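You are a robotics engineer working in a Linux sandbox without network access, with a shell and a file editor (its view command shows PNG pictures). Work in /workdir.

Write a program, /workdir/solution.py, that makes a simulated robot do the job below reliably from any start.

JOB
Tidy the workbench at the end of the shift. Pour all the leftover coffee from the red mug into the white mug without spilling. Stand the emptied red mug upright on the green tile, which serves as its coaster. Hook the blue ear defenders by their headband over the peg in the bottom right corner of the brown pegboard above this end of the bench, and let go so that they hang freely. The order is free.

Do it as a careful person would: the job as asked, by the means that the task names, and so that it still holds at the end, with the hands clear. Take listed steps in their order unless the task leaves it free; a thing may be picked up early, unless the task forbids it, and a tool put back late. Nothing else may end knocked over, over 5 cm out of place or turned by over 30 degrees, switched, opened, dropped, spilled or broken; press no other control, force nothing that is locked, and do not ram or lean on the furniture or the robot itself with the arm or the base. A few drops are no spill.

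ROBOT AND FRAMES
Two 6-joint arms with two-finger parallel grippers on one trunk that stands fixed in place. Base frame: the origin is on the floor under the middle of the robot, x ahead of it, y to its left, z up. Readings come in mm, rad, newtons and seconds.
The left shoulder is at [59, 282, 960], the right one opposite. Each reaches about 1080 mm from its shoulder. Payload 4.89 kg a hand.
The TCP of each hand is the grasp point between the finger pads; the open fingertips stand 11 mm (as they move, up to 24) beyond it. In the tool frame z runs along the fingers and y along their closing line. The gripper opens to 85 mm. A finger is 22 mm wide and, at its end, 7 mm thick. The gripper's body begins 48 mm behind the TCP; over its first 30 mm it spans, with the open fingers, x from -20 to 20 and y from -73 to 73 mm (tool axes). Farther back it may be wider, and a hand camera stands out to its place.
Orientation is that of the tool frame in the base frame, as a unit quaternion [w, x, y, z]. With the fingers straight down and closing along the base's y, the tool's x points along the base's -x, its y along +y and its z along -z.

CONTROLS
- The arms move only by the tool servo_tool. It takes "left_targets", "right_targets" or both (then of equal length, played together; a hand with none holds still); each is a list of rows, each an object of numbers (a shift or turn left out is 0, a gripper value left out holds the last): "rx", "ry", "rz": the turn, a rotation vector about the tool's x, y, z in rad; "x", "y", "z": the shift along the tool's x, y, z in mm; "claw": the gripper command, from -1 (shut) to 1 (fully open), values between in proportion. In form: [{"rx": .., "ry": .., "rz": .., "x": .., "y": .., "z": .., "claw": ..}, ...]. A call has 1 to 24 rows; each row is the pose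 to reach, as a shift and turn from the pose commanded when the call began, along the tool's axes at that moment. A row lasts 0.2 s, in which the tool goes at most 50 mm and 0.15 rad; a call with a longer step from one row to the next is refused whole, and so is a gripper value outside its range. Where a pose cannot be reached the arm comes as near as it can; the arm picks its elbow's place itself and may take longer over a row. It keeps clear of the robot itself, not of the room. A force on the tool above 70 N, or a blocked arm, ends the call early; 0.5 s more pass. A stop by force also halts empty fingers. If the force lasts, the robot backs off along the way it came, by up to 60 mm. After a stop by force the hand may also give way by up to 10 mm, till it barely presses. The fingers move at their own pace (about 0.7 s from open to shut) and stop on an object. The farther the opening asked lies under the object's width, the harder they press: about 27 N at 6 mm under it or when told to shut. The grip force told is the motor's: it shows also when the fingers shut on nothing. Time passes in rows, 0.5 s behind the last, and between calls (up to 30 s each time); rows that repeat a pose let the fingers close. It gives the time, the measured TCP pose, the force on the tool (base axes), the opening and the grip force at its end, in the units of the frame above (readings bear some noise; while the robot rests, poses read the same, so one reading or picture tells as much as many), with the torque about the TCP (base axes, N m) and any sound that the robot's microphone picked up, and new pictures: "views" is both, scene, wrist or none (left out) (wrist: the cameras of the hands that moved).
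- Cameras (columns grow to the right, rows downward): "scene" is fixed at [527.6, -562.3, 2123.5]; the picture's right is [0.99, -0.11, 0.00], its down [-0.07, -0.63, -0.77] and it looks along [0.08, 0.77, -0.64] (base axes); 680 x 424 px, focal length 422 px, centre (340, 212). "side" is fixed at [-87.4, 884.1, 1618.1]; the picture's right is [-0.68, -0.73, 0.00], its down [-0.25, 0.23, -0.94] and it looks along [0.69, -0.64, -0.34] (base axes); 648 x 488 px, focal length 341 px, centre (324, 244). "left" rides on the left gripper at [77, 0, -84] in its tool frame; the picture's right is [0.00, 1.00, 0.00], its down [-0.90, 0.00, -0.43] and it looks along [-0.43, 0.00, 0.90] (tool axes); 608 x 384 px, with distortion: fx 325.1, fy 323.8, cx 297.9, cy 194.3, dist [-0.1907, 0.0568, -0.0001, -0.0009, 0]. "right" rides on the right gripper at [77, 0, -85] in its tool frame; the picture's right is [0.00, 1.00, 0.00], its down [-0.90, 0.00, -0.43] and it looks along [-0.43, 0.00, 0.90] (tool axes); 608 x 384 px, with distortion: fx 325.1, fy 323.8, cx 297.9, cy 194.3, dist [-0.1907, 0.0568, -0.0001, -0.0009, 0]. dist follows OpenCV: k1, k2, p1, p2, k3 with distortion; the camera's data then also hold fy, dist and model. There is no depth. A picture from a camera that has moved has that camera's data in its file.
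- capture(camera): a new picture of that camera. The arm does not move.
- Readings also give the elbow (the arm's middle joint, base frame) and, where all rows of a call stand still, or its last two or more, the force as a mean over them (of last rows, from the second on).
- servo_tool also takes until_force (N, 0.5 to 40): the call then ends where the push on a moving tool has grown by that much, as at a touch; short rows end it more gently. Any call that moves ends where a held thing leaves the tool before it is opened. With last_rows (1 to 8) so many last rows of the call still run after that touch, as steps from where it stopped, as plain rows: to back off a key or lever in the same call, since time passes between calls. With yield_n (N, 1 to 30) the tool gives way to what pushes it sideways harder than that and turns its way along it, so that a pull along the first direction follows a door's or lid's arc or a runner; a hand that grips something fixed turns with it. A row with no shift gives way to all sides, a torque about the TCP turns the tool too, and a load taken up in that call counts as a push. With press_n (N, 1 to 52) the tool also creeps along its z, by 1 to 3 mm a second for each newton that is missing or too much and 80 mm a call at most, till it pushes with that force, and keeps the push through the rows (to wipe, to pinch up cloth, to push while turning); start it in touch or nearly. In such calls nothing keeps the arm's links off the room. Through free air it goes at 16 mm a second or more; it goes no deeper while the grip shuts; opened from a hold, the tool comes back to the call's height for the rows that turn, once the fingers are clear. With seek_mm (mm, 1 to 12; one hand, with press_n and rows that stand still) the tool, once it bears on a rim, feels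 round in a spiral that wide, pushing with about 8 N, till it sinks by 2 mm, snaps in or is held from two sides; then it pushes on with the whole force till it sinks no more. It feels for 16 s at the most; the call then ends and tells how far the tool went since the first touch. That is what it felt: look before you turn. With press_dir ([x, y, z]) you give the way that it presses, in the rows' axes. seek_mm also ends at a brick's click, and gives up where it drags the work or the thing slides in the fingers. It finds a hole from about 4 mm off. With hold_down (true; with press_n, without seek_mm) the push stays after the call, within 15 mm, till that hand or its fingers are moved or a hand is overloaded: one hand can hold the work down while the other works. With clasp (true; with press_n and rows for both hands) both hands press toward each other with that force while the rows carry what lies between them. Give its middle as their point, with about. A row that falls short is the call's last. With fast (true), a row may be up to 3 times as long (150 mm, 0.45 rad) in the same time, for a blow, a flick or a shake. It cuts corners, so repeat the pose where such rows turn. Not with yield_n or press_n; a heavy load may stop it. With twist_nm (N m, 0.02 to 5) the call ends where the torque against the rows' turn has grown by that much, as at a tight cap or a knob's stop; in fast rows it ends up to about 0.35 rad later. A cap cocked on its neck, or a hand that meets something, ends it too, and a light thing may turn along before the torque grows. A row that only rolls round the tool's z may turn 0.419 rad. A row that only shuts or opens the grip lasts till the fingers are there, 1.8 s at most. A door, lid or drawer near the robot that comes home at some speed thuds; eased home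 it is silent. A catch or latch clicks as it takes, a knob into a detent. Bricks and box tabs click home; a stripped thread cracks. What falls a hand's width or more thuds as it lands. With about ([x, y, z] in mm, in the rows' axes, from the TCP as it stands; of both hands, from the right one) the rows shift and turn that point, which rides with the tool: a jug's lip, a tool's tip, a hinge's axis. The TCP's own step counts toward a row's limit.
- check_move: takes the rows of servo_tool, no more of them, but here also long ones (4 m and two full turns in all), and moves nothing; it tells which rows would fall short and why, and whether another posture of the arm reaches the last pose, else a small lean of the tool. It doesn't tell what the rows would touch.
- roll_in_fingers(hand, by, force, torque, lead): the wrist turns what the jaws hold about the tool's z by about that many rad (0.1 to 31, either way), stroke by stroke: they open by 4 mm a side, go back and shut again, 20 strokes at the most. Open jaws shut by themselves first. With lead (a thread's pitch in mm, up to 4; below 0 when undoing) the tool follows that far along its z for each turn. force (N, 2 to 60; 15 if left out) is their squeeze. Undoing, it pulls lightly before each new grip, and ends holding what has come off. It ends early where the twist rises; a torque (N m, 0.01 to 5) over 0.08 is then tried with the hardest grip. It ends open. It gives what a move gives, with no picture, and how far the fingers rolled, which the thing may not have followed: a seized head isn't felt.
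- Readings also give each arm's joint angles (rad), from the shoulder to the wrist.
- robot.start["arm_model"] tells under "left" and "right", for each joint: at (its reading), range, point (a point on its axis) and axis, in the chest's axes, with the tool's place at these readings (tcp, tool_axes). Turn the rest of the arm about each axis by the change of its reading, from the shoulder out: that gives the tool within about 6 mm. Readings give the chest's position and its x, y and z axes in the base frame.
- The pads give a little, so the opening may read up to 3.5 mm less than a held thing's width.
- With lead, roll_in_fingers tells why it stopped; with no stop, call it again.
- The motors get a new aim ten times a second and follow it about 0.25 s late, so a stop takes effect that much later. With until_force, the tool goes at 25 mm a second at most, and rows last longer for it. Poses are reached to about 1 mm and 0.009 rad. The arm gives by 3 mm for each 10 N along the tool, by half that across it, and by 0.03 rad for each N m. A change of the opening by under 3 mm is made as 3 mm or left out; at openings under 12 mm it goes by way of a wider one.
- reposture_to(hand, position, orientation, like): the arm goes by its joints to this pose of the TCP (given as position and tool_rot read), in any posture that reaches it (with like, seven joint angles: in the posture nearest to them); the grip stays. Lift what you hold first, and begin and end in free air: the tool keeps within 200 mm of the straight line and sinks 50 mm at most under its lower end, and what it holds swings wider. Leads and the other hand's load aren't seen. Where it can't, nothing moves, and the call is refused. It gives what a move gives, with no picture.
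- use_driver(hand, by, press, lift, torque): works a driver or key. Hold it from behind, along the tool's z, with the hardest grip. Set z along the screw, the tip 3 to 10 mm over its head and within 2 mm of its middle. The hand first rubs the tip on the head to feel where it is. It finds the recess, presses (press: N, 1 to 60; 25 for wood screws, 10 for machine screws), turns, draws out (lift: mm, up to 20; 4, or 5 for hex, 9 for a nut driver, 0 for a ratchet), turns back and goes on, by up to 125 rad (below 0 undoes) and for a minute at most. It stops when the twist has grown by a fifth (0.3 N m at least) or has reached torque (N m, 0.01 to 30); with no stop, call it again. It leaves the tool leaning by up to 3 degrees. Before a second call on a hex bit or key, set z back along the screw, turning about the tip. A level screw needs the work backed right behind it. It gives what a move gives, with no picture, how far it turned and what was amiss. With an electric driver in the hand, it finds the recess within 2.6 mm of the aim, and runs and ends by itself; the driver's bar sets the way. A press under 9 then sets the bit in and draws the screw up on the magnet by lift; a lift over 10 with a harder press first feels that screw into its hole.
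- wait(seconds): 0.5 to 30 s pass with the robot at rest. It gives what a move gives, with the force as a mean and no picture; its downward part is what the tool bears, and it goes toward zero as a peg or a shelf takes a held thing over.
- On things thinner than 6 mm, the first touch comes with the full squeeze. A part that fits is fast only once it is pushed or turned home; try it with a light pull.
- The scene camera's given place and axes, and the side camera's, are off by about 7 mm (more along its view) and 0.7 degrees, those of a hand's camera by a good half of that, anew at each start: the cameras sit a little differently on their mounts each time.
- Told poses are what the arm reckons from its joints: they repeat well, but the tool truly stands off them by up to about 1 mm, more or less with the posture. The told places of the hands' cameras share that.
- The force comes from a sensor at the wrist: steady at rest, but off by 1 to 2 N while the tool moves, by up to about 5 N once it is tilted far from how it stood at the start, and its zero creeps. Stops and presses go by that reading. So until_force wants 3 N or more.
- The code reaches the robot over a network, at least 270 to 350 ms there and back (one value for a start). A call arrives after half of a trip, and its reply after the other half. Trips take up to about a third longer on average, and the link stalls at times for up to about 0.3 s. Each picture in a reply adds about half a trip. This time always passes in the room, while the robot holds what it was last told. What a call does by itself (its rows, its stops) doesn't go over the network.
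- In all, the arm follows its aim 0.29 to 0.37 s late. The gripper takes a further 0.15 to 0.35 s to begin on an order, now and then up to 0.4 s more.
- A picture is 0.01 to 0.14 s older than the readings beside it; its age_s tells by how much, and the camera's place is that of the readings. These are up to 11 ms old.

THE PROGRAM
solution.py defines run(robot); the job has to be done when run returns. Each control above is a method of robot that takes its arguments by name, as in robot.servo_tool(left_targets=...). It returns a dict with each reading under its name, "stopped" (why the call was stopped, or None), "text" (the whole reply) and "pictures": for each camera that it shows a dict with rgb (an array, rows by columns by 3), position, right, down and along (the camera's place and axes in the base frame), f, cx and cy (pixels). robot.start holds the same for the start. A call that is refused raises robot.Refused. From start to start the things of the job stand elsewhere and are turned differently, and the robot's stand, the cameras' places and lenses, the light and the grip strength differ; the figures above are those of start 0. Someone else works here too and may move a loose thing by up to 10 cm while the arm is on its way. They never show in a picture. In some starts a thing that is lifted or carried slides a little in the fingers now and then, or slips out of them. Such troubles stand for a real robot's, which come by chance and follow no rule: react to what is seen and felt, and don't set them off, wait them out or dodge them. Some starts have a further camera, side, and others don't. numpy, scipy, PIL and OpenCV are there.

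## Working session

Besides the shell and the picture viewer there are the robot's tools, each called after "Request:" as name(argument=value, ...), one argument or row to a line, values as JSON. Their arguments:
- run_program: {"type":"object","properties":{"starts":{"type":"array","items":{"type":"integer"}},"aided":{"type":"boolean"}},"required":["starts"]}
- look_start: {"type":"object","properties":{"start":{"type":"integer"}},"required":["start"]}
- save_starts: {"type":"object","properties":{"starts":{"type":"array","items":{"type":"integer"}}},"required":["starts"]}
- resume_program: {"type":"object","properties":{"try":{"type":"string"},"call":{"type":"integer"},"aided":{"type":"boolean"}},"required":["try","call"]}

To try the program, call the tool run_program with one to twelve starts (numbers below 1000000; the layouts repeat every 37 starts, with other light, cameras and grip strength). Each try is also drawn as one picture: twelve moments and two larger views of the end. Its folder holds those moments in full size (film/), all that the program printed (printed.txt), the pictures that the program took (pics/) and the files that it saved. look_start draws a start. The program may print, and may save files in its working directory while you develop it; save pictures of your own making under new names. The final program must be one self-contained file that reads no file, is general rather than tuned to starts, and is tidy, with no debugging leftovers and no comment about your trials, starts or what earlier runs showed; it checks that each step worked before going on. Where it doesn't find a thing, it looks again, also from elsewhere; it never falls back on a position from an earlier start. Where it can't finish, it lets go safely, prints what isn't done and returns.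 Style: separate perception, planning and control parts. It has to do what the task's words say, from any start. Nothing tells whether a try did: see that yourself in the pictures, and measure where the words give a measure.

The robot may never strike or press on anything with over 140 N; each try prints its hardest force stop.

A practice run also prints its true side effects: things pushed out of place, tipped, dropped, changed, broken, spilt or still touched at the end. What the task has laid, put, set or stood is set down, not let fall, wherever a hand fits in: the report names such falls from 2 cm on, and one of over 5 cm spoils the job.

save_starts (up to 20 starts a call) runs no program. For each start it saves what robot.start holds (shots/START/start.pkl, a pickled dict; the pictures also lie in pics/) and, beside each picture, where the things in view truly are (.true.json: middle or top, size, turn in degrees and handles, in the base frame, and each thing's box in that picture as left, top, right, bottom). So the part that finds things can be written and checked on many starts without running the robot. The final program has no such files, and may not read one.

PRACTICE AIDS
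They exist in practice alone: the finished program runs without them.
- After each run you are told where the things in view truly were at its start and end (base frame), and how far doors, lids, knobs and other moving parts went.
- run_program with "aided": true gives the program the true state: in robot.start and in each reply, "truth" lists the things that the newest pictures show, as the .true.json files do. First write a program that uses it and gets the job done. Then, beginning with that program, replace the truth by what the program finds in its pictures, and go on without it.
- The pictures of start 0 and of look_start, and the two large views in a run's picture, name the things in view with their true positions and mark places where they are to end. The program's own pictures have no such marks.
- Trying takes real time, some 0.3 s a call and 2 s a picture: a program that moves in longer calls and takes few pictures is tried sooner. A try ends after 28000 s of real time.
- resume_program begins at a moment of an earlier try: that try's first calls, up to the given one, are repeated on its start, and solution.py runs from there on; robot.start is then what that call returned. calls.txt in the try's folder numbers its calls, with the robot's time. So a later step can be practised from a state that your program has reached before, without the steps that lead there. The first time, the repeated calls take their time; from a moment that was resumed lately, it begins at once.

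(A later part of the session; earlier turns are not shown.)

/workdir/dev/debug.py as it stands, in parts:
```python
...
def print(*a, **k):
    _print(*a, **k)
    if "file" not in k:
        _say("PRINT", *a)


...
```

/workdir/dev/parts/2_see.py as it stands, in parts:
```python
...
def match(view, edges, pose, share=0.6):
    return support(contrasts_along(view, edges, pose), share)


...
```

```bash
cd /workdir/dev; rm -rf parts_v2; cp -r parts parts_v2; cat > slides.py <<'E'
import re,sys,glob,numpy as np
for d in sorted(sum([glob.glob(f'/workdir/runs/{int(a):03d}_*') for a in sys.argv[1:]],[])):
    out=[];low={}
    for l in open(d+'/trace.txt'):
        m=re.match(r'\[(\d+)s #(\d+)\] find_held (red mug|ear defenders) ([\d.]+) d \[(.*?)\] rot \[(.*?)\].*?(tilt \d+)?( handle.*)? [\d.]+s',l)
        if m:
            v=np.array(m[5].split(),float);r=np.array(m[6].split(),float);low[m[3][0]]=min(low.get(m[3][0],1),float(m[4]))
            if np.linalg.norm(v)>4.5 or np.linalg.norm(r)>7:out.append(f'{m[1]}s {m[3][:3]} {v} r{r[1]:.0f} {m[7]}')
        elif 'find_held None' in l or 'has_gone True' in l or 'coffee_shows True' in l or 'VETO' in l or 'out of reach' in l or 'Trying' in l or 'Giving' in l or 'find_hanging None' in l:out.append(l.strip()[:110])
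    print(d.split('/')[-1],low,' | '.join(out))
E
python3 slides.py 33; grep -n "" ../runs/033_start6/trace.txt | sed -n '/pick_to_pour/,$p' | head -24 | cut -c1-200
```

```text
033_start1 {'e': 0.83, 'r': 0.76} 86s ear [4.5 0.3 8.9] r3 tilt 80
033_start10 {'e': 0.69, 'r': 0.73} 
033_start11 {'e': 0.8, 'r': 0.69} 
033_start12 {'e': 0.8, 'r': 0.73} 83s ear [2.1 0.3 4.1] r2 tilt 81
033_start13 {'e': 0.84, 'r': 0.76} 93s ear [-0.8  0.3  0.3] r-7 tilt 90
033_start14 {'e': 0.8, 'r': 0.77} 
033_start19 {'e': 0.76, 'r': 0.84} 262s red [-4.8 -0.  -1.3] r-2 tilt 2
033_start4 {'e': 0.71, 'r': 0.8} 69s ear [3.2 2.2 4.6] r-10 tilt 7 | 98s ear [2.3 0.  0.2] r18 tilt 75
033_start6 {'e': 0.81, 'r': 0.75} 208s red [-25.8   0.2   6.5] r0 tilt 0 | [215s #95] PRINT Trying again: the red mug slid in the fingers. | 290s red [-6.9  0.1 -2.5] r-3 tilt 26 | 299s red [-7.3 -0.  -1.8] r-2 tilt 2
033_start7 {'e': 0.76, 'r': 0.76} 
033_start8 {'e': 0.79, 'r': 0.82} 75s ear [ 3.5  1.7 -3.6] r1 tilt 0
033_start9 {'e': 0.81, 'r': 0.69} 
61:[189s #84] go left pick_to_pour [561.9 284.6 997.5] at [-3.8  0.  49.4] z [0.94, 0.0, -0.34] plan 1.4s
62:[194s #86] find red mug [608.5 245.5 860. ] yaw -39 0.98 ERR [ 1.9 -2.1  0.5] yaw -2 tilt 0 0.2s
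63:[197s #88] find red mug [608.1 246.  860. ] yaw -39 0.89 ERR [ 1.5 -1.7  0.5] yaw -2 tilt 0 0.2s
64:[202s #89]    {'until_force': 5} [604.9, 248.4, 909.3] F [-2.3, -1.5, -0.1] w 85.3 None []
65:[204s #90]    {} [604.6, 248.4, 909.4] F [-2.8, -1.5, -0.3] w 76.7 None []
66:[208s #92] find_held red mug 1.00 d [-25.8   0.2   6.5] rot [-0.   0.4  0. ] ERR [ 1.4 -0.3  1.9] yaw 0 tilt 0 0.1s
67:[210s #93]    {'until_force': 4} [605.4, 247.7, 937.8] F [-1.9, -1.6, -3.8] w 77.2 stopped in row 4 (left hand): the force on the tool changed by as much as was asked; the commanded pose now li []
68:[212s #94]    {} [605.4, 247.6, 937.9] F [-1.8, -1.4, -0.1] w 85.3 None []
69:[215s #95] PRINT Trying again: the red mug slid in the fingers.
70:[215s #96] go left look_down [ 529.6  274.6 1101.2] at [ 529.6  274.6 1101.2] z [0.49, -0.18, -0.85] plan 0.2s
71:[219s #98] find red mug [607.9 246.5 860. ] yaw -39 1.00 ERR [ 2.3 -1.1  0.5] yaw -0 tilt 0 0.2s
72:[219s #98] find white mug [752.7 337.7 860. ] yaw -81 0.81 ERR [2.6 0.5 0.5] yaw 0 tilt 0 0.2s
73:[221s #99]    {} [529.9, 274.8, 1100.7] F [0.1, 0.2, -0.5] w 85.3 None []
74:[221s #100] go left pick_to_pour [560.6 284.8 997.5] at [-3.8  0.  49.4] z [0.94, 0.0, -0.34] plan 1.4s
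75:[226s #102] find red mug [607.6 246.5 860. ] yaw -39 1.00 ERR [ 2.  -1.1  0.5] yaw -0 tilt 0 0.2s
76:[229s #104] find red mug [607.5 246.8 860. ] yaw -39 0.90 ERR [ 1.8 -0.9  0.5] yaw -0 tilt 0 0.2s
77:[234s #105]    {'until_force': 5} [603.8, 249.5, 910.0] F [-1.7, -1.3, 0.0] w 85.3 None []
78:[236s #106]    {} [604.0, 249.3, 910.0] F [-1.1, -2.8, 0.3] w 76.4 None []
79:[239s #108] find_held red mug 1.00 d [ 1.2 -0.1 -1.5] rot [ 0.   0.4 -0. ] ERR [ 1.  -0.1  2.5] yaw 0 tilt 0 0.2s
80:[244s #110] find_held red mug 0.91 d [-0.1 -0.1 -0.1] rot [ 0.  -0.1 -0. ] ERR [ 0.7 -0.7  2.4] yaw 0 tilt 0 0.2s
81:[244s #112] go left peek [ 616.7  276.9 1033. ] at [ 616.7  276.9 1033. ] z [0.74, -0.6, -0.32] plan 0.5s
82:[250s #114] find_held red mug 0.88 d [0.1 0.  0. ] rot [-0.  0. -0.] ERR [1.5 0.1 2.2] yaw -0 tilt 25 0.1s
83:[250s #114] find white mug [751.9 337.3 860. ] yaw -81 0.75 ERR [ 1.8 -0.   0.5] yaw 0 tilt 0 0.2s
84:[250s #115] go left pour [ 731.1  282.7 1033.7] (np.int64(72), np.float64(89.9486136729268)) plan 0.6s
```

Request:
run_program(
  starts=[15,16,17,18,20,21,22,23,24,25,26,27],
  aided=true,
)

```text
start 15: the program ran to its end; ended at 280 s after 127 calls; force stops 0; side effects: none; picture: runs/034_start15/film.png
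truly, at the start (base frame, mm): mug middle [420.0, 54.0, 907.0], turned -131.0 degrees; mug middle [602.0, 309.0, 907.0], turned 55.0 degrees; subway tile middle [566.0, 71.0, 864.0], turned 65.0 degrees; ear defenders middle [407.0, 290.0, 900.0], turned 90.0 degrees; bottom right south pegboard hook top [995.0, 332.0, 1602.0], turned -90.0 degrees; dust mask middle [691.0, -463.0, 1228.0], turned -94.0 degrees; safety goggles middle [884.0, -497.0, 1233.0], turned -84.0 degrees; dust mask middle [737.0, -239.0, 862.0], turned -80.0 degrees; edge banding roll middle [758.0, 250.0, 871.0], turned -90.0 degrees
truly, at the end (base frame, mm): mug middle [578.0, 58.0, 915.0], turned -34.0 degrees; mug middle [602.0, 309.0, 907.0], turned 55.0 degrees; subway tile middle [566.0, 71.0, 864.0], turned 64.0 degrees; ear defenders middle [981.0, 335.0, 1518.0], turned -87.0 degrees; bottom right south pegboard hook top [995.0, 332.0, 1602.0], turned -90.0 degrees; dust mask middle [691.0, -463.0, 1228.0], turned -94.0 degrees; edge banding roll middle [758.0, 250.0, 871.0], turned -90.0 degrees
truly, parts that move: edge iron switch slides from 0 (shut) to 12 (open) mm: 0 at the start, 0 to 0 on the way, 0 at the end
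All done.

start 16: the program ran to its end; ended at 264 s after 124 calls; force stops 0; side effects: none; picture: runs/034_start16/film.png
truly, at the start (base frame, mm): mug middle [487.0, 74.0, 907.0], turned -156.0 degrees; mug middle [771.0, 285.0, 907.0], turned -119.0 degrees; subway tile middle [795.0, 88.0, 864.0], turned -154.0 degrees; ear defenders middle [478.0, 274.0, 901.0], turned -109.0 degrees; bottom right south pegboard hook top [995.0, 332.0, 1602.0], turned -90.0 degrees; dust mask middle [691.0, -463.0, 1228.0], turned -94.0 degrees; safety goggles middle [884.0, -497.0, 1233.0], turned -84.0 degrees; dust mask middle [737.0, -239.0, 862.0], turned -80.0 degrees
truly, at the end (base frame, mm): mug middle [814.0, 81.0, 915.0], turned -17.0 degrees; mug middle [771.0, 285.0, 907.0], turned -119.0 degrees; subway tile middle [795.0, 88.0, 864.0], turned -153.0 degrees; ear defenders middle [982.0, 333.0, 1518.0], turned -90.0 degrees; bottom right south pegboard hook top [995.0, 332.0, 1602.0], turned -90.0 degrees; edge banding roll middle [920.0, 250.0, 871.0], turned -90.0 degrees; dust mask middle [691.0, -463.0, 1228.0], turned -94.0 degrees; dust mask middle [737.0, -239.0, 862.0], turned -80.0 degrees
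truly, parts that move: edge iron switch slides from 0 (shut) to 12 (open) mm: 0 at the start, 0 to 0 on the way, 0 at the end
All done.

start 17: the program ran to its end; ended at 274 s after 127 calls; force stops 0; side effects: none; picture: runs/034_start17/film.png
truly, at the start (base frame, mm): mug middle [610.0, 136.0, 907.0], turned -164.0 degrees; mug middle [745.0, 343.0, 907.0], turned 128.0 degrees; subway tile middle [926.0, 112.0, 864.0], turned 151.0 degrees; ear defenders middle [569.0, 340.0, 901.0], turned 90.0 degrees; bottom right south pegboard hook top [995.0, 382.0, 1602.0], turned -90.0 degrees; dust mask middle [691.0, -413.0, 1228.0], turned -94.0 degrees; safety goggles middle [884.0, -447.0, 1233.0], turned -84.0 degrees; dust mask middle [737.0, -189.0, 862.0], turned -80.0 degrees
truly, at the end (base frame, mm): mug middle [943.0, 104.0, 915.0], turned -25.0 degrees; mug middle [745.0, 343.0, 907.0], turned 129.0 degrees; subway tile middle [926.0, 112.0, 864.0], turned 151.0 degrees; ear defenders middle [983.0, 385.0, 1518.0], turned -90.0 degrees; bottom right south pegboard hook top [995.0, 382.0, 1602.0], turned -90.0 degrees; edge banding roll middle [919.0, 300.0, 871.0], turned -90.0 degrees; dust mask middle [691.0, -413.0, 1228.0], turned -94.0 degrees; dust mask middle [737.0, -189.0, 862.0], turned -80.0 degrees; edge iron plug middle [962.0, 550.0, 1030.0], turned -90.0 degrees; safety goggles middle [923.0, -233.0, 868.0], turned -95.0 degrees
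truly, parts that move: edge iron switch slides from 0 (shut) to 12 (open) mm: 0 at the start, 0 to 0 on the way, 0 at the end
All done.

start 18: the program ran to its end; ended at 272 s after 126 calls; force stops 0; side effects: none; picture: runs/034_start18/film.png
truly, at the start (base frame, mm): mug middle [433.0, 58.0, 907.0], turned -150.0 degrees; mug middle [706.0, 304.0, 907.0], turned 73.0 degrees; subway tile middle [914.0, 69.0, 864.0], turned 146.0 degrees; ear defenders middle [414.0, 288.0, 901.0], turned 46.0 degrees; bottom right south pegboard hook top [995.0, 332.0, 1602.0], turned -90.0 degrees; dust mask middle [691.0, -463.0, 1228.0], turned -94.0 degrees; safety goggles middle [884.0, -497.0, 1233.0], turned -84.0 degrees; dust mask middle [737.0, -239.0, 862.0], turned -80.0 degrees
truly, at the end (base frame, mm): mug middle [930.0, 61.0, 915.0], turned -24.0 degrees; mug middle [706.0, 304.0, 907.0], turned 73.0 degrees; subway tile middle [914.0, 69.0, 864.0], turned 146.0 degrees; ear defenders middle [982.0, 334.0, 1518.0], turned -90.0 degrees; bottom right south pegboard hook top [995.0, 332.0, 1602.0], turned -90.0 degrees; edge banding roll middle [887.0, 250.0, 871.0], turned -90.0 degrees; dust mask middle [691.0, -463.0, 1228.0], turned -94.0 degrees; dust mask middle [737.0, -239.0, 862.0], turned -80.0 degrees; edge iron plug middle [962.0, 500.0, 1030.0], turned -90.0 degrees
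truly, parts that move: edge iron switch slides from 0 (shut) to 12 (open) mm: 0 at the start, 0 to 0 on the way, 0 at the end
All done.

start 20: the program ran to its end; ended at 271 s after 127 calls; force stops 0; side effects: none; picture: runs/034_start20/film.png
truly, at the start (base frame, mm): mug middle [410.0, 107.0, 907.0], turned 177.0 degrees; mug middle [839.0, 64.0, 907.0], turned -65.0 degrees; subway tile middle [678.0, 45.0, 864.0], turned 5.0 degrees; ear defenders middle [571.0, 270.0, 901.0], turned -113.0 degrees; bottom right south pegboard hook top [995.0, 332.0, 1602.0], turned -90.0 degrees; dust mask middle [691.0, -463.0, 1228.0], turned -94.0 degrees; safety goggles middle [884.0, -497.0, 1233.0], turned -84.0 degrees; dust mask middle [737.0, -239.0, 862.0], turned -80.0 degrees
truly, at the end (base frame, mm): mug middle [695.0, 36.0, 915.0], turned -36.0 degrees; mug middle [839.0, 64.0, 907.0], turned -64.0 degrees; subway tile middle [678.0, 45.0, 864.0], turned 5.0 degrees; ear defenders middle [984.0, 333.0, 1518.0], turned -90.0 degrees; bottom right south pegboard hook top [995.0, 332.0, 1602.0], turned -90.0 degrees; dust mask middle [691.0, -463.0, 1228.0], turned -94.0 degrees; edge banding roll middle [862.0, 250.0, 871.0], turned -90.0 degrees; dust mask middle [737.0, -239.0, 862.0], turned -80.0 degrees
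truly, parts that move: edge iron switch slides from 0 (shut) to 12 (open) mm: 0 at the start, 0 to 0 on the way, 0 at the end
All done.

start 21: the program ran to its end; ended at 256 s after 126 calls; force stops 0; side effects: none; picture: runs/034_start21/film.png
truly, at the start (base frame, mm): mug middle [394.0, 45.0, 907.0], turned 24.0 degrees; mug middle [383.0, 252.0, 907.0], turned 81.0 degrees; subway tile middle [684.0, 95.0, 864.0], turned 6.0 degrees; ear defenders middle [445.0, 466.0, 901.0], turned -158.0 degrees; bottom right south pegboard hook top [995.0, 332.0, 1602.0], turned -90.0 degrees; dust mask middle [691.0, -463.0, 1228.0], turned -94.0 degrees; safety goggles middle [884.0, -497.0, 1233.0], turned -84.0 degrees; dust mask middle [737.0, -239.0, 862.0], turned -80.0 degrees; edge banding roll middle [761.0, 250.0, 871.0], turned -90.0 degrees
truly, at the end (base frame, mm): mug middle [702.0, 95.0, 915.0], turned -1.0 degrees; mug middle [383.0, 252.0, 907.0], turned 81.0 degrees; subway tile middle [684.0, 95.0, 864.0], turned 6.0 degrees; ear defenders middle [983.0, 333.0, 1518.0], turned -91.0 degrees; bottom right south pegboard hook top [995.0, 332.0, 1602.0], turned -90.0 degrees; edge banding roll middle [761.0, 250.0, 871.0], turned -90.0 degrees; dust mask middle [691.0, -463.0, 1228.0], turned -94.0 degrees
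truly, parts that move: edge iron switch slides from 0 (shut) to 12 (open) mm: 0 at the start, 0 to 0 on the way, 0 at the end
All done.

start 22: the program ran to its end; ended at 264 s after 127 calls; force stops 0; side effects: none; picture: runs/034_start22/film.png
truly, at the start (base frame, mm): mug middle [370.0, 82.0, 907.0], turned 75.0 degrees; mug middle [704.0, 232.0, 907.0], turned -104.0 degrees; subway tile middle [773.0, 85.0, 864.0], turned 28.0 degrees; ear defenders middle [421.0, 440.0, 901.0], turned -83.0 degrees; bottom right south pegboard hook top [995.0, 332.0, 1602.0], turned -90.0 degrees; dust mask middle [691.0, -463.0, 1228.0], turned -94.0 degrees; dust mask middle [737.0, -239.0, 862.0], turned -80.0 degrees
truly, at the end (base frame, mm): mug middle [790.0, 78.0, 915.0], turned -18.0 degrees; mug middle [704.0, 232.0, 907.0], turned -104.0 degrees; subway tile middle [773.0, 85.0, 864.0], turned 28.0 degrees; ear defenders middle [982.0, 334.0, 1518.0], turned -90.0 degrees; bottom right south pegboard hook top [995.0, 332.0, 1602.0], turned -90.0 degrees; edge banding roll middle [864.0, 250.0, 871.0], turned -90.0 degrees; dust mask middle [691.0, -463.0, 1228.0], turned -94.0 degrees; dust mask middle [737.0, -239.0, 862.0], turned -80.0 degrees
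truly, parts that move: edge iron switch slides from 0 (shut) to 12 (open) mm: 0 at the start, 0 to 0 on the way, 0 at the end
All done.

start 23: the program ran to its end; ended at 267 s after 127 calls; force stops 0; side effects: none; picture: runs/034_start23/film.png
truly, at the start (base frame, mm): mug middle [379.0, 108.0, 907.0], turned -109.0 degrees; mug middle [715.0, 220.0, 907.0], turned -137.0 degrees; subway tile middle [752.0, 64.0, 864.0], turned 39.0 degrees; ear defenders middle [514.0, 315.0, 901.0], turned 92.0 degrees; bottom right south pegboard hook top [995.0, 332.0, 1602.0], turned -90.0 degrees; dust mask middle [691.0, -463.0, 1228.0], turned -94.0 degrees; safety goggles middle [884.0, -497.0, 1233.0], turned -84.0 degrees; dust mask middle [737.0, -239.0, 862.0], turned -80.0 degrees
truly, at the end (base frame, mm): mug middle [768.0, 57.0, 915.0], turned -32.0 degrees; mug middle [715.0, 220.0, 907.0], turned -137.0 degrees; subway tile middle [752.0, 64.0, 864.0], turned 39.0 degrees; ear defenders middle [981.0, 334.0, 1518.0], turned -86.0 degrees; bottom right south pegboard hook top [995.0, 332.0, 1602.0], turned -90.0 degrees; edge banding roll middle [868.0, 250.0, 871.0], turned -90.0 degrees; dust mask middle [691.0, -463.0, 1228.0], turned -94.0 degrees; dust mask middle [737.0, -239.0, 862.0], turned -80.0 degrees
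truly, parts that move: edge iron switch slides from 0 (shut) to 12 (open) mm: 0 at the start, 0 to 0 on the way, 0 at the end
All done.

start 24: the program ran to its end; ended at 277 s after 126 calls; force stops 0; side effects: none; picture: runs/034_start24/film.png
truly, at the start (base frame, mm): mug middle [489.0, 170.0, 907.0], turned -143.0 degrees; mug middle [579.0, 337.0, 907.0], turned -18.0 degrees; subway tile middle [845.0, 101.0, 864.0], turned 148.0 degrees; ear defenders middle [426.0, 542.0, 901.0], turned 92.0 degrees; bottom right south pegboard hook top [995.0, 382.0, 1602.0], turned -90.0 degrees; dust mask middle [691.0, -413.0, 1228.0], turned -94.0 degrees; safety goggles middle [884.0, -447.0, 1233.0], turned -84.0 degrees; dust mask middle [737.0, -189.0, 862.0], turned -80.0 degrees
truly, at the end (base frame, mm): mug middle [862.0, 92.0, 915.0], turned -22.0 degrees; mug middle [579.0, 337.0, 907.0], turned -18.0 degrees; subway tile middle [845.0, 101.0, 864.0], turned 148.0 degrees; ear defenders middle [983.0, 383.0, 1518.0], turned -91.0 degrees; bottom right south pegboard hook top [995.0, 382.0, 1602.0], turned -90.0 degrees; edge banding roll middle [872.0, 300.0, 871.0], turned -90.0 degrees; dust mask middle [691.0, -413.0, 1228.0], turned -94.0 degrees; dust mask middle [737.0, -189.0, 862.0], turned -80.0 degrees
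truly, parts that move: edge iron switch slides from 0 (shut) to 12 (open) mm: 0 at the start, 0 to 0 on the way, 0 at the end
All done.

start 25: the program ran to its end; ended at 274 s after 129 calls; force stops 0; side effects: none; picture: runs/034_start25/film.png
truly, at the start (base frame, mm): mug middle [674.0, 155.0, 907.0], turned -174.0 degrees; mug middle [679.0, 303.0, 907.0], turned 77.0 degrees; subway tile middle [896.0, 65.0, 864.0], turned 63.0 degrees; ear defenders middle [468.0, 251.0, 901.0], turned 94.0 degrees; bottom right south pegboard hook top [995.0, 332.0, 1602.0], turned -90.0 degrees; dust mask middle [691.0, -463.0, 1228.0], turned -94.0 degrees; safety goggles middle [884.0, -497.0, 1233.0], turned -84.0 degrees; dust mask middle [737.0, -239.0, 862.0], turned -80.0 degrees
truly, at the end (base frame, mm): mug middle [915.0, 61.0, 915.0], turned -18.0 degrees; mug middle [679.0, 303.0, 907.0], turned 77.0 degrees; subway tile middle [896.0, 65.0, 864.0], turned 63.0 degrees; ear defenders middle [982.0, 334.0, 1518.0], turned -92.0 degrees; bottom right south pegboard hook top [995.0, 332.0, 1602.0], turned -90.0 degrees; edge banding roll middle [848.0, 250.0, 871.0], turned -90.0 degrees; dust mask middle [691.0, -463.0, 1228.0], turned -94.0 degrees; dust mask middle [737.0, -239.0, 862.0], turned -80.0 degrees; edge iron plug middle [962.0, 500.0, 1030.0], turned -90.0 degrees
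truly, parts that move: edge iron switch slides from 0 (shut) to 12 (open) mm: 0 at the start, 0 to 0 on the way, 0 at the end
All done.

start 26: the program ran to its end; ended at 262 s after 125 calls; force stops 0; side effects: none; picture: runs/034_start26/film.png
truly, at the start (base frame, mm): mug middle [481.0, 126.0, 907.0], turned 87.0 degrees; mug middle [745.0, 265.0, 907.0], turned -97.0 degrees; subway tile middle [829.0, 71.0, 864.0], turned -35.0 degrees; ear defenders middle [562.0, 291.0, 901.0], turned -104.0 degrees; bottom right south pegboard hook top [995.0, 332.0, 1602.0], turned -90.0 degrees; dust mask middle [691.0, -463.0, 1228.0], turned -94.0 degrees; safety goggles middle [884.0, -497.0, 1233.0], turned -84.0 degrees; dust mask middle [737.0, -239.0, 862.0], turned -80.0 degrees
truly, at the end (base frame, mm): mug middle [845.0, 67.0, 915.0], turned -18.0 degrees; mug middle [745.0, 265.0, 907.0], turned -97.0 degrees; subway tile middle [829.0, 71.0, 864.0], turned -35.0 degrees; ear defenders middle [983.0, 334.0, 1518.0], turned -90.0 degrees; bottom right south pegboard hook top [995.0, 332.0, 1602.0], turned -90.0 degrees; edge banding roll middle [923.0, 250.0, 871.0], turned -90.0 degrees; dust mask middle [691.0, -463.0, 1228.0], turned -94.0 degrees; dust mask middle [737.0, -239.0, 862.0], turned -80.0 degrees
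truly, parts that move: edge iron switch slides from 0 (shut) to 12 (open) mm: 0 at the start, 0 to 0 on the way, 0 at the end
All done.

start 27: the program ran to its end; ended at 236 s after 112 calls; force stops 0; side effects: none; picture: runs/034_start27/film.png
truly, at the start (base frame, mm): mug middle [548.0, 84.0, 907.0], turned -68.0 degrees; mug middle [684.0, 228.0, 907.0], turned -12.0 degrees; subway tile middle [763.0, 78.0, 864.0], turned 83.0 degrees; ear defenders middle [535.0, 272.0, 901.0], turned 178.0 degrees; bottom right south pegboard hook top [995.0, 332.0, 1602.0], turned -90.0 degrees; dust mask middle [691.0, -463.0, 1228.0], turned -94.0 degrees; safety goggles middle [884.0, -497.0, 1233.0], turned -84.0 degrees; dust mask middle [737.0, -239.0, 862.0], turned -80.0 degrees
truly, at the end (base frame, mm): mug middle [778.0, 62.0, 915.0], turned -47.0 degrees; mug middle [684.0, 228.0, 907.0], turned -12.0 degrees; subway tile middle [763.0, 78.0, 864.0], turned 83.0 degrees; ear defenders middle [982.0, 333.0, 1518.0], turned -89.0 degrees; bottom right south pegboard hook top [995.0, 332.0, 1602.0], turned -90.0 degrees; edge banding roll middle [857.0, 250.0, 871.0], turned -90.0 degrees; dust mask middle [691.0, -463.0, 1228.0], turned -94.0 degrees; dust mask middle [737.0, -239.0, 862.0], turned -80.0 degrees
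truly, parts that move: edge iron switch slides from 0 (shut) to 12 (open) mm: 0 at the start, 0 to 0 on the way, 0 at the end
All done.
```

```bash
cd /workdir/dev; python3 slides.py 34
```

```text
034_start15 {'e': 0.75, 'r': 0.75} 107s ear [-4.  -0.1  1.8] r10 tilt 90 | 232s red [ 4.3  0.2 -3.8] r-0 tilt 90
034_start16 {'e': 0.78, 'r': 0.76} 
034_start17 {'e': 0.67, 'r': 0.69} 
034_start18 {'e': 0.78, 'r': 0.68} 
034_start20 {'e': 0.76, 'r': 0.76} 
034_start21 {'e': 0.8, 'r': 0.83} 
034_start22 {'e': 0.82, 'r': 0.77} 
034_start23 {'e': 0.81, 'r': 0.82} 
034_start24 {'e': 0.79, 'r': 0.79} 
034_start25 {'e': 0.72, 'r': 0.74} 102s ear [ 0.7 -1.7 -1.2] r10 tilt 89
034_start26 {'e': 0.79, 'r': 0.74} 
034_start27 {'e': 0.8, 'r': 0.81} 
```

Request:
run_program(
  starts=[65,66,67,68,70,72,42,37,40,69,39,56],
)

```text
start 65: the program ran to its end; ended at 267 s after 125 calls; force stops 0; side effects: none; picture: runs/035_start65/film.png
truly, at the start (base frame, mm): mug middle [422.0, 146.0, 907.0], turned -163.0 degrees; mug middle [605.0, 316.0, 907.0], turned -152.0 degrees; subway tile middle [735.0, 62.0, 864.0], turned -13.0 degrees; ear defenders middle [410.0, 356.0, 901.0], turned -167.0 degrees; bottom right south pegboard hook top [995.0, 332.0, 1602.0], turned -90.0 degrees; dust mask middle [691.0, -463.0, 1228.0], turned -94.0 degrees; safety goggles middle [884.0, -497.0, 1233.0], turned -84.0 degrees; dust mask middle [737.0, -239.0, 862.0], turned -80.0 degrees; edge banding roll middle [758.0, 250.0, 871.0], turned -90.0 degrees
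truly, at the end (base frame, mm): mug middle [745.0, 44.0, 915.0], turned -64.0 degrees; mug middle [605.0, 316.0, 907.0], turned -152.0 degrees; subway tile middle [735.0, 62.0, 864.0], turned -13.0 degrees; ear defenders middle [982.0, 334.0, 1518.0], turned -89.0 degrees; bottom right south pegboard hook top [995.0, 332.0, 1602.0], turned -90.0 degrees; edge banding roll middle [758.0, 250.0, 871.0], turned -90.0 degrees; dust mask middle [691.0, -463.0, 1228.0], turned -94.0 degrees; dust mask middle [737.0, -239.0, 862.0], turned -80.0 degrees
truly, parts that move: edge iron switch slides from 0 (shut) to 12 (open) mm: 0 at the start, 0 to 0 on the way, 0 at the end
All done.

start 66: the program ran to its end; ended at 295 s after 146 calls; force stops 0; side effects: none; picture: runs/035_start66/film.png
truly, at the start (base frame, mm): mug middle [385.0, -199.0, 907.0], turned -96.0 degrees; mug middle [637.0, -212.0, 907.0], turned -111.0 degrees; subway tile middle [474.0, -337.0, 864.0], turned -115.0 degrees; ear defenders middle [563.0, -24.0, 901.0], turned 164.0 degrees; bottom right south pegboard hook top [938.0, -469.0, 1602.0], turned -135.0 degrees; edge banding roll middle [713.0, -359.0, 871.0], turned -135.0 degrees
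truly, at the end (base frame, mm): mug middle [490.0, -343.0, 915.0], turned -40.0 degrees; mug middle [637.0, -212.0, 907.0], turned -111.0 degrees; subway tile middle [474.0, -337.0, 864.0], turned -115.0 degrees; ear defenders middle [931.0, -457.0, 1518.0], turned -132.0 degrees; bottom right south pegboard hook top [938.0, -469.0, 1602.0], turned -135.0 degrees; edge banding roll middle [713.0, -359.0, 871.0], turned -135.0 degrees
Trying again: the headband did not come to bear on the peg.
All done.

start 67: the program ran to its end; ended at 345 s after 162 calls; force stops 0; side effects: none; picture: runs/035_start67/film.png
truly, at the start (base frame, mm): mug middle [396.0, 101.0, 907.0], turned 94.0 degrees; mug middle [580.0, 320.0, 907.0], turned 158.0 degrees; subway tile middle [589.0, 123.0, 864.0], turned 79.0 degrees; ear defenders middle [384.0, 283.0, 901.0], turned -7.0 degrees; bottom right south pegboard hook top [995.0, 332.0, 1602.0], turned -90.0 degrees; dust mask middle [691.0, -463.0, 1228.0], turned -94.0 degrees; safety goggles middle [884.0, -497.0, 1233.0], turned -84.0 degrees; dust mask middle [737.0, -239.0, 862.0], turned -80.0 degrees; edge banding roll middle [753.0, 250.0, 871.0], turned -90.0 degrees
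truly, at the end (base frame, mm): mug middle [604.0, 115.0, 915.0], turned -21.0 degrees; mug middle [580.0, 320.0, 907.0], turned 158.0 degrees; subway tile middle [589.0, 123.0, 864.0], turned 79.0 degrees; ear defenders middle [983.0, 335.0, 1518.0], turned -90.0 degrees; bottom right south pegboard hook top [995.0, 332.0, 1602.0], turned -90.0 degrees; edge banding roll middle [753.0, 250.0, 871.0], turned -90.0 degrees; dust mask middle [691.0, -463.0, 1228.0], turned -94.0 degrees
truly, parts that move: edge iron switch slides from 0 (shut) to 12 (open) mm: 0 at the start, 0 to 0 on the way, 0 at the end
Trying again: the red mug doesn't stand in the middle of the tile.
All done.

start 68: the program ran to its end; ended at 240 s after 113 calls; force stops 0; side effects: none; picture: runs/035_start68/film.png
truly, at the start (base frame, mm): mug middle [514.0, 68.0, 907.0], turned 33.0 degrees; mug middle [597.0, 246.0, 907.0], turned 4.0 degrees; subway tile middle [680.0, 73.0, 864.0], turned 100.0 degrees; ear defenders middle [421.0, 336.0, 901.0], turned 29.0 degrees; bottom right south pegboard hook top [995.0, 332.0, 1602.0], turned -90.0 degrees; dust mask middle [737.0, -239.0, 862.0], turned -80.0 degrees
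truly, at the end (base frame, mm): mug middle [694.0, 81.0, 915.0], turned 33.0 degrees; mug middle [597.0, 246.0, 907.0], turned 4.0 degrees; subway tile middle [680.0, 73.0, 864.0], turned 100.0 degrees; ear defenders middle [982.0, 334.0, 1518.0], turned -90.0 degrees; bottom right south pegboard hook top [995.0, 332.0, 1602.0], turned -90.0 degrees; dust mask middle [691.0, -463.0, 1228.0], turned -94.0 degrees; edge banding roll middle [885.0, 250.0, 871.0], turned -90.0 degrees; dust mask middle [737.0, -239.0, 862.0], turned -80.0 degrees
truly, parts that move: edge iron switch slides from 0 (shut) to 12 (open) mm: 0 at the start, 0 to 0 on the way, 0 at the end
All done.

start 70: the program ran to its end; ended at 257 s after 123 calls; force stops 0; side effects: none; picture: runs/035_start70/film.png
truly, at the start (base frame, mm): mug middle [550.0, 202.0, 907.0], turned 4.0 degrees; mug middle [754.0, 263.0, 907.0], turned 96.0 degrees; subway tile middle [842.0, 112.0, 864.0], turned -167.0 degrees; ear defenders middle [413.0, 409.0, 901.0], turned -167.0 degrees; bottom right south pegboard hook top [995.0, 382.0, 1602.0], turned -90.0 degrees; dust mask middle [691.0, -413.0, 1228.0], turned -94.0 degrees; safety goggles middle [884.0, -447.0, 1233.0], turned -84.0 degrees; dust mask middle [737.0, -189.0, 862.0], turned -80.0 degrees
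truly, at the end (base frame, mm): mug middle [860.0, 110.0, 915.0], turned -14.0 degrees; mug middle [754.0, 263.0, 907.0], turned 96.0 degrees; subway tile middle [842.0, 112.0, 864.0], turned -167.0 degrees; ear defenders middle [983.0, 383.0, 1518.0], turned -90.0 degrees; bottom right south pegboard hook top [995.0, 382.0, 1602.0], turned -90.0 degrees; edge banding roll middle [908.0, 300.0, 871.0], turned -90.0 degrees; dust mask middle [691.0, -413.0, 1228.0], turned -94.0 degrees; dust mask middle [737.0, -189.0, 862.0], turned -80.0 degrees
truly, parts that move: edge iron switch slides from 0 (shut) to 12 (open) mm: 0 at the start, 0 to 0 on the way, 0 at the end
Trying again: the headband did not come to bear on the peg.
All done.

start 72: the program ran to its end; ended at 264 s after 125 calls; force stops 0; side effects: none; picture: runs/035_start72/film.png
truly, at the start (base frame, mm): mug middle [488.0, 104.0, 907.0], turned -132.0 degrees; mug middle [750.0, 312.0, 907.0], turned 113.0 degrees; subway tile middle [709.0, 137.0, 864.0], turned -76.0 degrees; ear defenders middle [403.0, 258.0, 901.0], turned -87.0 degrees; bottom right south pegboard hook top [995.0, 382.0, 1602.0], turned -90.0 degrees; dust mask middle [691.0, -413.0, 1228.0], turned -94.0 degrees; safety goggles middle [884.0, -447.0, 1233.0], turned -84.0 degrees; dust mask middle [737.0, -189.0, 862.0], turned -80.0 degrees
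truly, at the end (base frame, mm): mug middle [725.0, 131.0, 915.0], turned -21.0 degrees; mug middle [750.0, 312.0, 907.0], turned 113.0 degrees; subway tile middle [709.0, 137.0, 864.0], turned -77.0 degrees; ear defenders middle [982.0, 385.0, 1518.0], turned -90.0 degrees; bottom right south pegboard hook top [995.0, 382.0, 1602.0], turned -90.0 degrees; dust mask middle [691.0, -413.0, 1228.0], turned -94.0 degrees; edge banding roll middle [896.0, 300.0, 871.0], turned -90.0 degrees; dust mask middle [737.0, -189.0, 862.0], turned -80.0 degrees
truly, parts that move: edge iron switch slides from 0 (shut) to 12 (open) mm: 0 at the start, 0 to 0 on the way, 0 at the end
All done.

start 42: the program ran to its end; ended at 654 s after 363 calls; force stops 0; side effects: none; picture: runs/035_start42/film.png
truly, at the start (base frame, mm): mug middle [360.0, -184.0, 907.0], turned 120.0 degrees; mug middle [560.0, -358.0, 907.0], turned -63.0 degrees; subway tile middle [480.0, -439.0, 864.0], turned -45.0 degrees; ear defenders middle [545.0, -37.0, 901.0], turned -8.0 degrees; bottom right south pegboard hook top [938.0, -469.0, 1602.0], turned -135.0 degrees
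truly, at the end (base frame, mm): mug middle [360.0, -184.0, 907.0], turned 120.0 degrees; mug middle [560.0, -358.0, 907.0], turned -63.0 degrees; subway tile middle [480.0, -439.0, 864.0], turned -45.0 degrees; ear defenders middle [930.0, -458.0, 1518.0], turned -137.0 degrees; bottom right south pegboard hook top [938.0, -469.0, 1602.0], turned -135.0 degrees
Trying again: the red mug could not be lined up with.
Trying again: the red mug could not be lined up with.
Trying again: the red mug could not be lined up with.
Trying again: the red mug could not be lined up with.
Trying again: the red mug could not be lined up with.
Trying again: the red mug could not be lined up with.
Giving up on this step: the red mug could not be lined up with.
Not done: pouring the coffee; standing the red mug on the tile.

start 37: the program ran to its end; ended at 260 s after 121 calls; force stops 0; side effects: none; picture: runs/035_start37/film.png
truly, at the start (base frame, mm): mug middle [601.0, 136.0, 907.0], turned -105.0 degrees; mug middle [758.0, 300.0, 907.0], turned 0.0 degrees; subway tile middle [881.0, 111.0, 864.0], turned 106.0 degrees; ear defenders middle [412.0, 444.0, 901.0], turned 164.0 degrees; bottom right south pegboard hook top [995.0, 382.0, 1602.0], turned -90.0 degrees; dust mask middle [691.0, -413.0, 1228.0], turned -94.0 degrees; safety goggles middle [884.0, -447.0, 1233.0], turned -84.0 degrees; dust mask middle [737.0, -189.0, 862.0], turned -80.0 degrees
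truly, at the end (base frame, mm): mug middle [887.0, 93.0, 915.0], turned -79.0 degrees; mug middle [758.0, 300.0, 907.0], turned 0.0 degrees; subway tile middle [881.0, 111.0, 864.0], turned 106.0 degrees; ear defenders middle [982.0, 385.0, 1518.0], turned -90.0 degrees; bottom right south pegboard hook top [995.0, 382.0, 1602.0], turned -90.0 degrees; edge banding roll middle [920.0, 300.0, 871.0], turned -90.0 degrees; dust mask middle [691.0, -413.0, 1228.0], turned -94.0 degrees; dust mask middle [737.0, -189.0, 862.0], turned -80.0 degrees; edge iron plug middle [962.0, 550.0, 1030.0], turned -90.0 degrees
truly, parts that move: edge iron switch slides from 0 (shut) to 12 (open) mm: 0 at the start, 0 to 0 on the way, 0 at the end
All done.

start 40: the program ran to its end; ended at 262 s after 125 calls; force stops 0; side effects: none; picture: runs/035_start40/film.png
truly, at the start (base frame, mm): mug middle [617.0, 102.0, 907.0], turned 117.0 degrees; mug middle [798.0, 252.0, 907.0], turned -78.0 degrees; subway tile middle [878.0, 98.0, 864.0], turned -22.0 degrees; ear defenders middle [584.0, 261.0, 901.0], turned -99.0 degrees; bottom right south pegboard hook top [995.0, 332.0, 1602.0], turned -90.0 degrees; dust mask middle [691.0, -463.0, 1228.0], turned -94.0 degrees; safety goggles middle [884.0, -497.0, 1233.0], turned -84.0 degrees; dust mask middle [737.0, -239.0, 862.0], turned -80.0 degrees
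truly, at the end (base frame, mm): mug middle [895.0, 93.0, 915.0], turned -24.0 degrees; mug middle [798.0, 252.0, 907.0], turned -78.0 degrees; subway tile middle [878.0, 98.0, 864.0], turned -22.0 degrees; ear defenders middle [982.0, 334.0, 1518.0], turned -91.0 degrees; bottom right south pegboard hook top [995.0, 332.0, 1602.0], turned -90.0 degrees; edge banding roll middle [931.0, 250.0, 871.0], turned -90.0 degrees; dust mask middle [691.0, -463.0, 1228.0], turned -94.0 degrees; edge iron plug middle [962.0, 500.0, 1030.0], turned -90.0 degrees; dust mask middle [737.0, -239.0, 862.0], turned -80.0 degrees
truly, parts that move: edge iron switch slides from 0 (shut) to 12 (open) mm: 0 at the start, 0 to 0 on the way, 0 at the end
All done.

start 69: the program ran to its end; ended at 232 s after 111 calls; force stops 0; side effects: none; picture: runs/035_start69/film.png
truly, at the start (base frame, mm): mug middle [407.0, 59.0, 907.0], turned -122.0 degrees; mug middle [627.0, 254.0, 907.0], turned -130.0 degrees; subway tile middle [617.0, 75.0, 864.0], turned 5.0 degrees; ear defenders middle [462.0, 302.0, 901.0], turned -1.0 degrees; bottom right south pegboard hook top [995.0, 332.0, 1602.0], turned -90.0 degrees; dust mask middle [691.0, -463.0, 1228.0], turned -94.0 degrees; safety goggles middle [884.0, -497.0, 1233.0], turned -84.0 degrees; dust mask middle [737.0, -239.0, 862.0], turned -80.0 degrees
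truly, at the end (base frame, mm): mug middle [618.0, 57.0, 915.0], turned -90.0 degrees; mug middle [627.0, 254.0, 907.0], turned -130.0 degrees; subway tile middle [617.0, 75.0, 864.0], turned 5.0 degrees; ear defenders middle [982.0, 334.0, 1518.0], turned -90.0 degrees; bottom right south pegboard hook top [995.0, 332.0, 1602.0], turned -90.0 degrees; edge banding roll middle [800.0, 200.0, 871.0], turned -90.0 degrees; dust mask middle [691.0, -463.0, 1228.0], turned -94.0 degrees
truly, parts that move: edge iron switch slides from 0 (shut) to 12 (open) mm: 0 at the start, 0 to 0 on the way, 0 at the end
All done.

start 39: the program ran to its end; ended at 265 s after 125 calls; force stops 0; side effects: none; picture: runs/035_start39/film.png
truly, at the start (base frame, mm): mug middle [420.0, 118.0, 907.0], turned 100.0 degrees; mug middle [504.0, 343.0, 907.0], turned 68.0 degrees; subway tile middle [724.0, 146.0, 864.0], turned 106.0 degrees; ear defenders middle [426.0, 535.0, 901.0], turned 51.0 degrees; bottom right south pegboard hook top [995.0, 382.0, 1602.0], turned -90.0 degrees; dust mask middle [691.0, -413.0, 1228.0], turned -94.0 degrees; safety goggles middle [884.0, -447.0, 1233.0], turned -84.0 degrees; dust mask middle [737.0, -189.0, 862.0], turned -80.0 degrees
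truly, at the end (base frame, mm): mug middle [739.0, 142.0, 915.0], turned -15.0 degrees; mug middle [504.0, 343.0, 907.0], turned 68.0 degrees; subway tile middle [724.0, 146.0, 864.0], turned 106.0 degrees; ear defenders middle [982.0, 383.0, 1518.0], turned -90.0 degrees; bottom right south pegboard hook top [995.0, 382.0, 1602.0], turned -90.0 degrees; edge banding roll middle [900.0, 300.0, 871.0], turned -90.0 degrees; dust mask middle [691.0, -413.0, 1228.0], turned -94.0 degrees; dust mask middle [737.0, -189.0, 862.0], turned -80.0 degrees
truly, parts that move: edge iron switch slides from 0 (shut) to 12 (open) mm: 0 at the start, 0 to 0 on the way, 0 at the end
All done.

start 56: the program ran to its end; ended at 294 s after 134 calls; force stops 0; side effects: none; picture: runs/035_start56/film.png
truly, at the start (base frame, mm): mug middle [371.0, -272.0, 907.0], turned -145.0 degrees; mug middle [757.0, -273.0, 907.0], turned 137.0 degrees; subway tile middle [496.0, -367.0, 864.0], turned -64.0 degrees; ear defenders middle [582.0, -67.0, 901.0], turned -7.0 degrees; bottom right south pegboard hook top [973.0, -504.0, 1602.0], turned -135.0 degrees
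truly, at the end (base frame, mm): mug middle [506.0, -382.0, 915.0], turned -52.0 degrees; mug middle [757.0, -273.0, 907.0], turned 137.0 degrees; subway tile middle [496.0, -367.0, 864.0], turned -64.0 degrees; ear defenders middle [966.0, -494.0, 1518.0], turned -134.0 degrees; bottom right south pegboard hook top [973.0, -504.0, 1602.0], turned -135.0 degrees
All done.
```

```bash
cd /workdir/dev; python3 slides.py 35
```

```text
035_start37 {'e': 0.81, 'r': 0.75} 
035_start39 {'e': 0.81, 'r': 0.84} 
035_start40 {'e': 0.72, 'r': 0.6} 
035_start42 {'e': 0.85} 99s ear [ 6.8 -0.2  0.8] r0 None | [205s #105] PRINT Trying again: the red mug could not be lined up with. | [280s #148] PRINT Trying again: the red mug could not be lined up with. | [355s #191] PRINT Trying again: the red mug could not be lined up with. | [429s #234] PRINT Trying again: the red mug could not be lined up with. | [504s #277] PRINT Trying again: the red mug could not be lined up with. | [579s #320] PRINT Trying again: the red mug could not be lined up with. | [654s #363] PRINT Giving up on this step: the red mug could not be lined up with.
035_start56 {'e': 0.78, 'r': 0.88} 77s ear [ 0.3  2.5 -4.3] r-0 None | 277s red [-4.7  0.1  0.2] r-1 None
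035_start65 {'e': 0.79, 'r': 0.81} 
035_start66 {'e': 0.86, 'r': 0.85} [113s #59] PRINT Trying again: the headband did not come to bear on the peg.
035_start67 {'e': 0.83, 'r': 0.77} [273s #125] PRINT Trying again: the red mug doesn't stand in the middle of the tile.
035_start68 {'e': 0.81, 'r': 0.75} 
035_start69 {'e': 0.76, 'r': 0.84} 69s ear [ 0.   0.1 -0.6] r-8 None | 82s ear [4.8 0.2 4.6] r10 None | 178s red [-6.1  0.3  1.2] r-0 None | 207s red [-4.9 -0.1  0.5] r-0 None
035_start70 {'e': 0.81, 'r': 0.82} 88s ear [-0.9  0.3  6.5] r1 None | [105s #50] PRINT Trying again: the headband did not come to bear on the peg. | 108s ear [11.2 -0.2 -0.1] r12 None | 198s red [-6.6  0.  -1.2] r-2 None
035_start72 {'e': 0.64, 'r': 0.72} 68s ear [-1.4 -0.1  1.2] r-7 None
```

```bash
cd /workdir; ls; ls dev dev/parts; wc -l dev/parts/*; ls runs | tail -30; cat runs/035_start42/printed.txt | head -50
```

```text
__pycache__
dev
pics
runs
shots
solution.py
start0
dev:
aim.py
ba.py
build.sh
cal.py
chk.py
chk2.py
col.py
debug.py
e1.py
e2.py
e3.py
e4.py
e5.py
e6.py
e7.py
ed.py
ed2.py
ed_.py
ev.py
exp1.py
exp2.py
exp3.py
exp4.py
exp5.py
exp5b.py
fh.py
fix0.npy
geo.py
hb.py
last.py
lib0.py
mk2.py
mkexp.py
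mkpour.py
mont.py
parts
parts_v1
parts_v2
pg.py
plantest.py
pours.py
raw.py
replay.py
roll.py
rollpos.pkl
sh2.py
show.py
slides.py
sol.py
st8.py
t1.py
t2.py
t3.py
t4.py
tab.py
top.py
wb.py
wh.py
wh2.py
x1.py
yaw.py

dev/parts:
0_head.py
1_shapes.py
2_see.py
3_plan.py
4_control.py
5_job.py
  117 dev/parts/0_head.py
  102 dev/parts/1_shapes.py
  485 dev/parts/2_see.py
  442 dev/parts/3_plan.py
  126 dev/parts/4_control.py
  456 dev/parts/5_job.py
 1728 total
033_start19
033_start4
033_start6
033_start7
033_start8
033_start9
034_start15
034_start16
034_start17
034_start18
034_start20
034_start21
034_start22
034_start23
034_start24
034_start25
034_start26
034_start27
035_start37
035_start39
035_start40
035_start42
035_start56
035_start65
035_start66
035_start67
035_start68
035_start69
035_start70
035_start72
Trying again: the red mug could not be lined up with.
Trying again: the red mug could not be lined up with.
Trying again: the red mug could not be lined up with.
Trying again: the red mug could not be lined up with.
Trying again: the red mug could not be lined up with.
Trying again: the red mug could not be lined up with.
Giving up on this step: the red mug could not be lined up with.
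Not done: pouring the coffee; standing the red mug on the tile.
```

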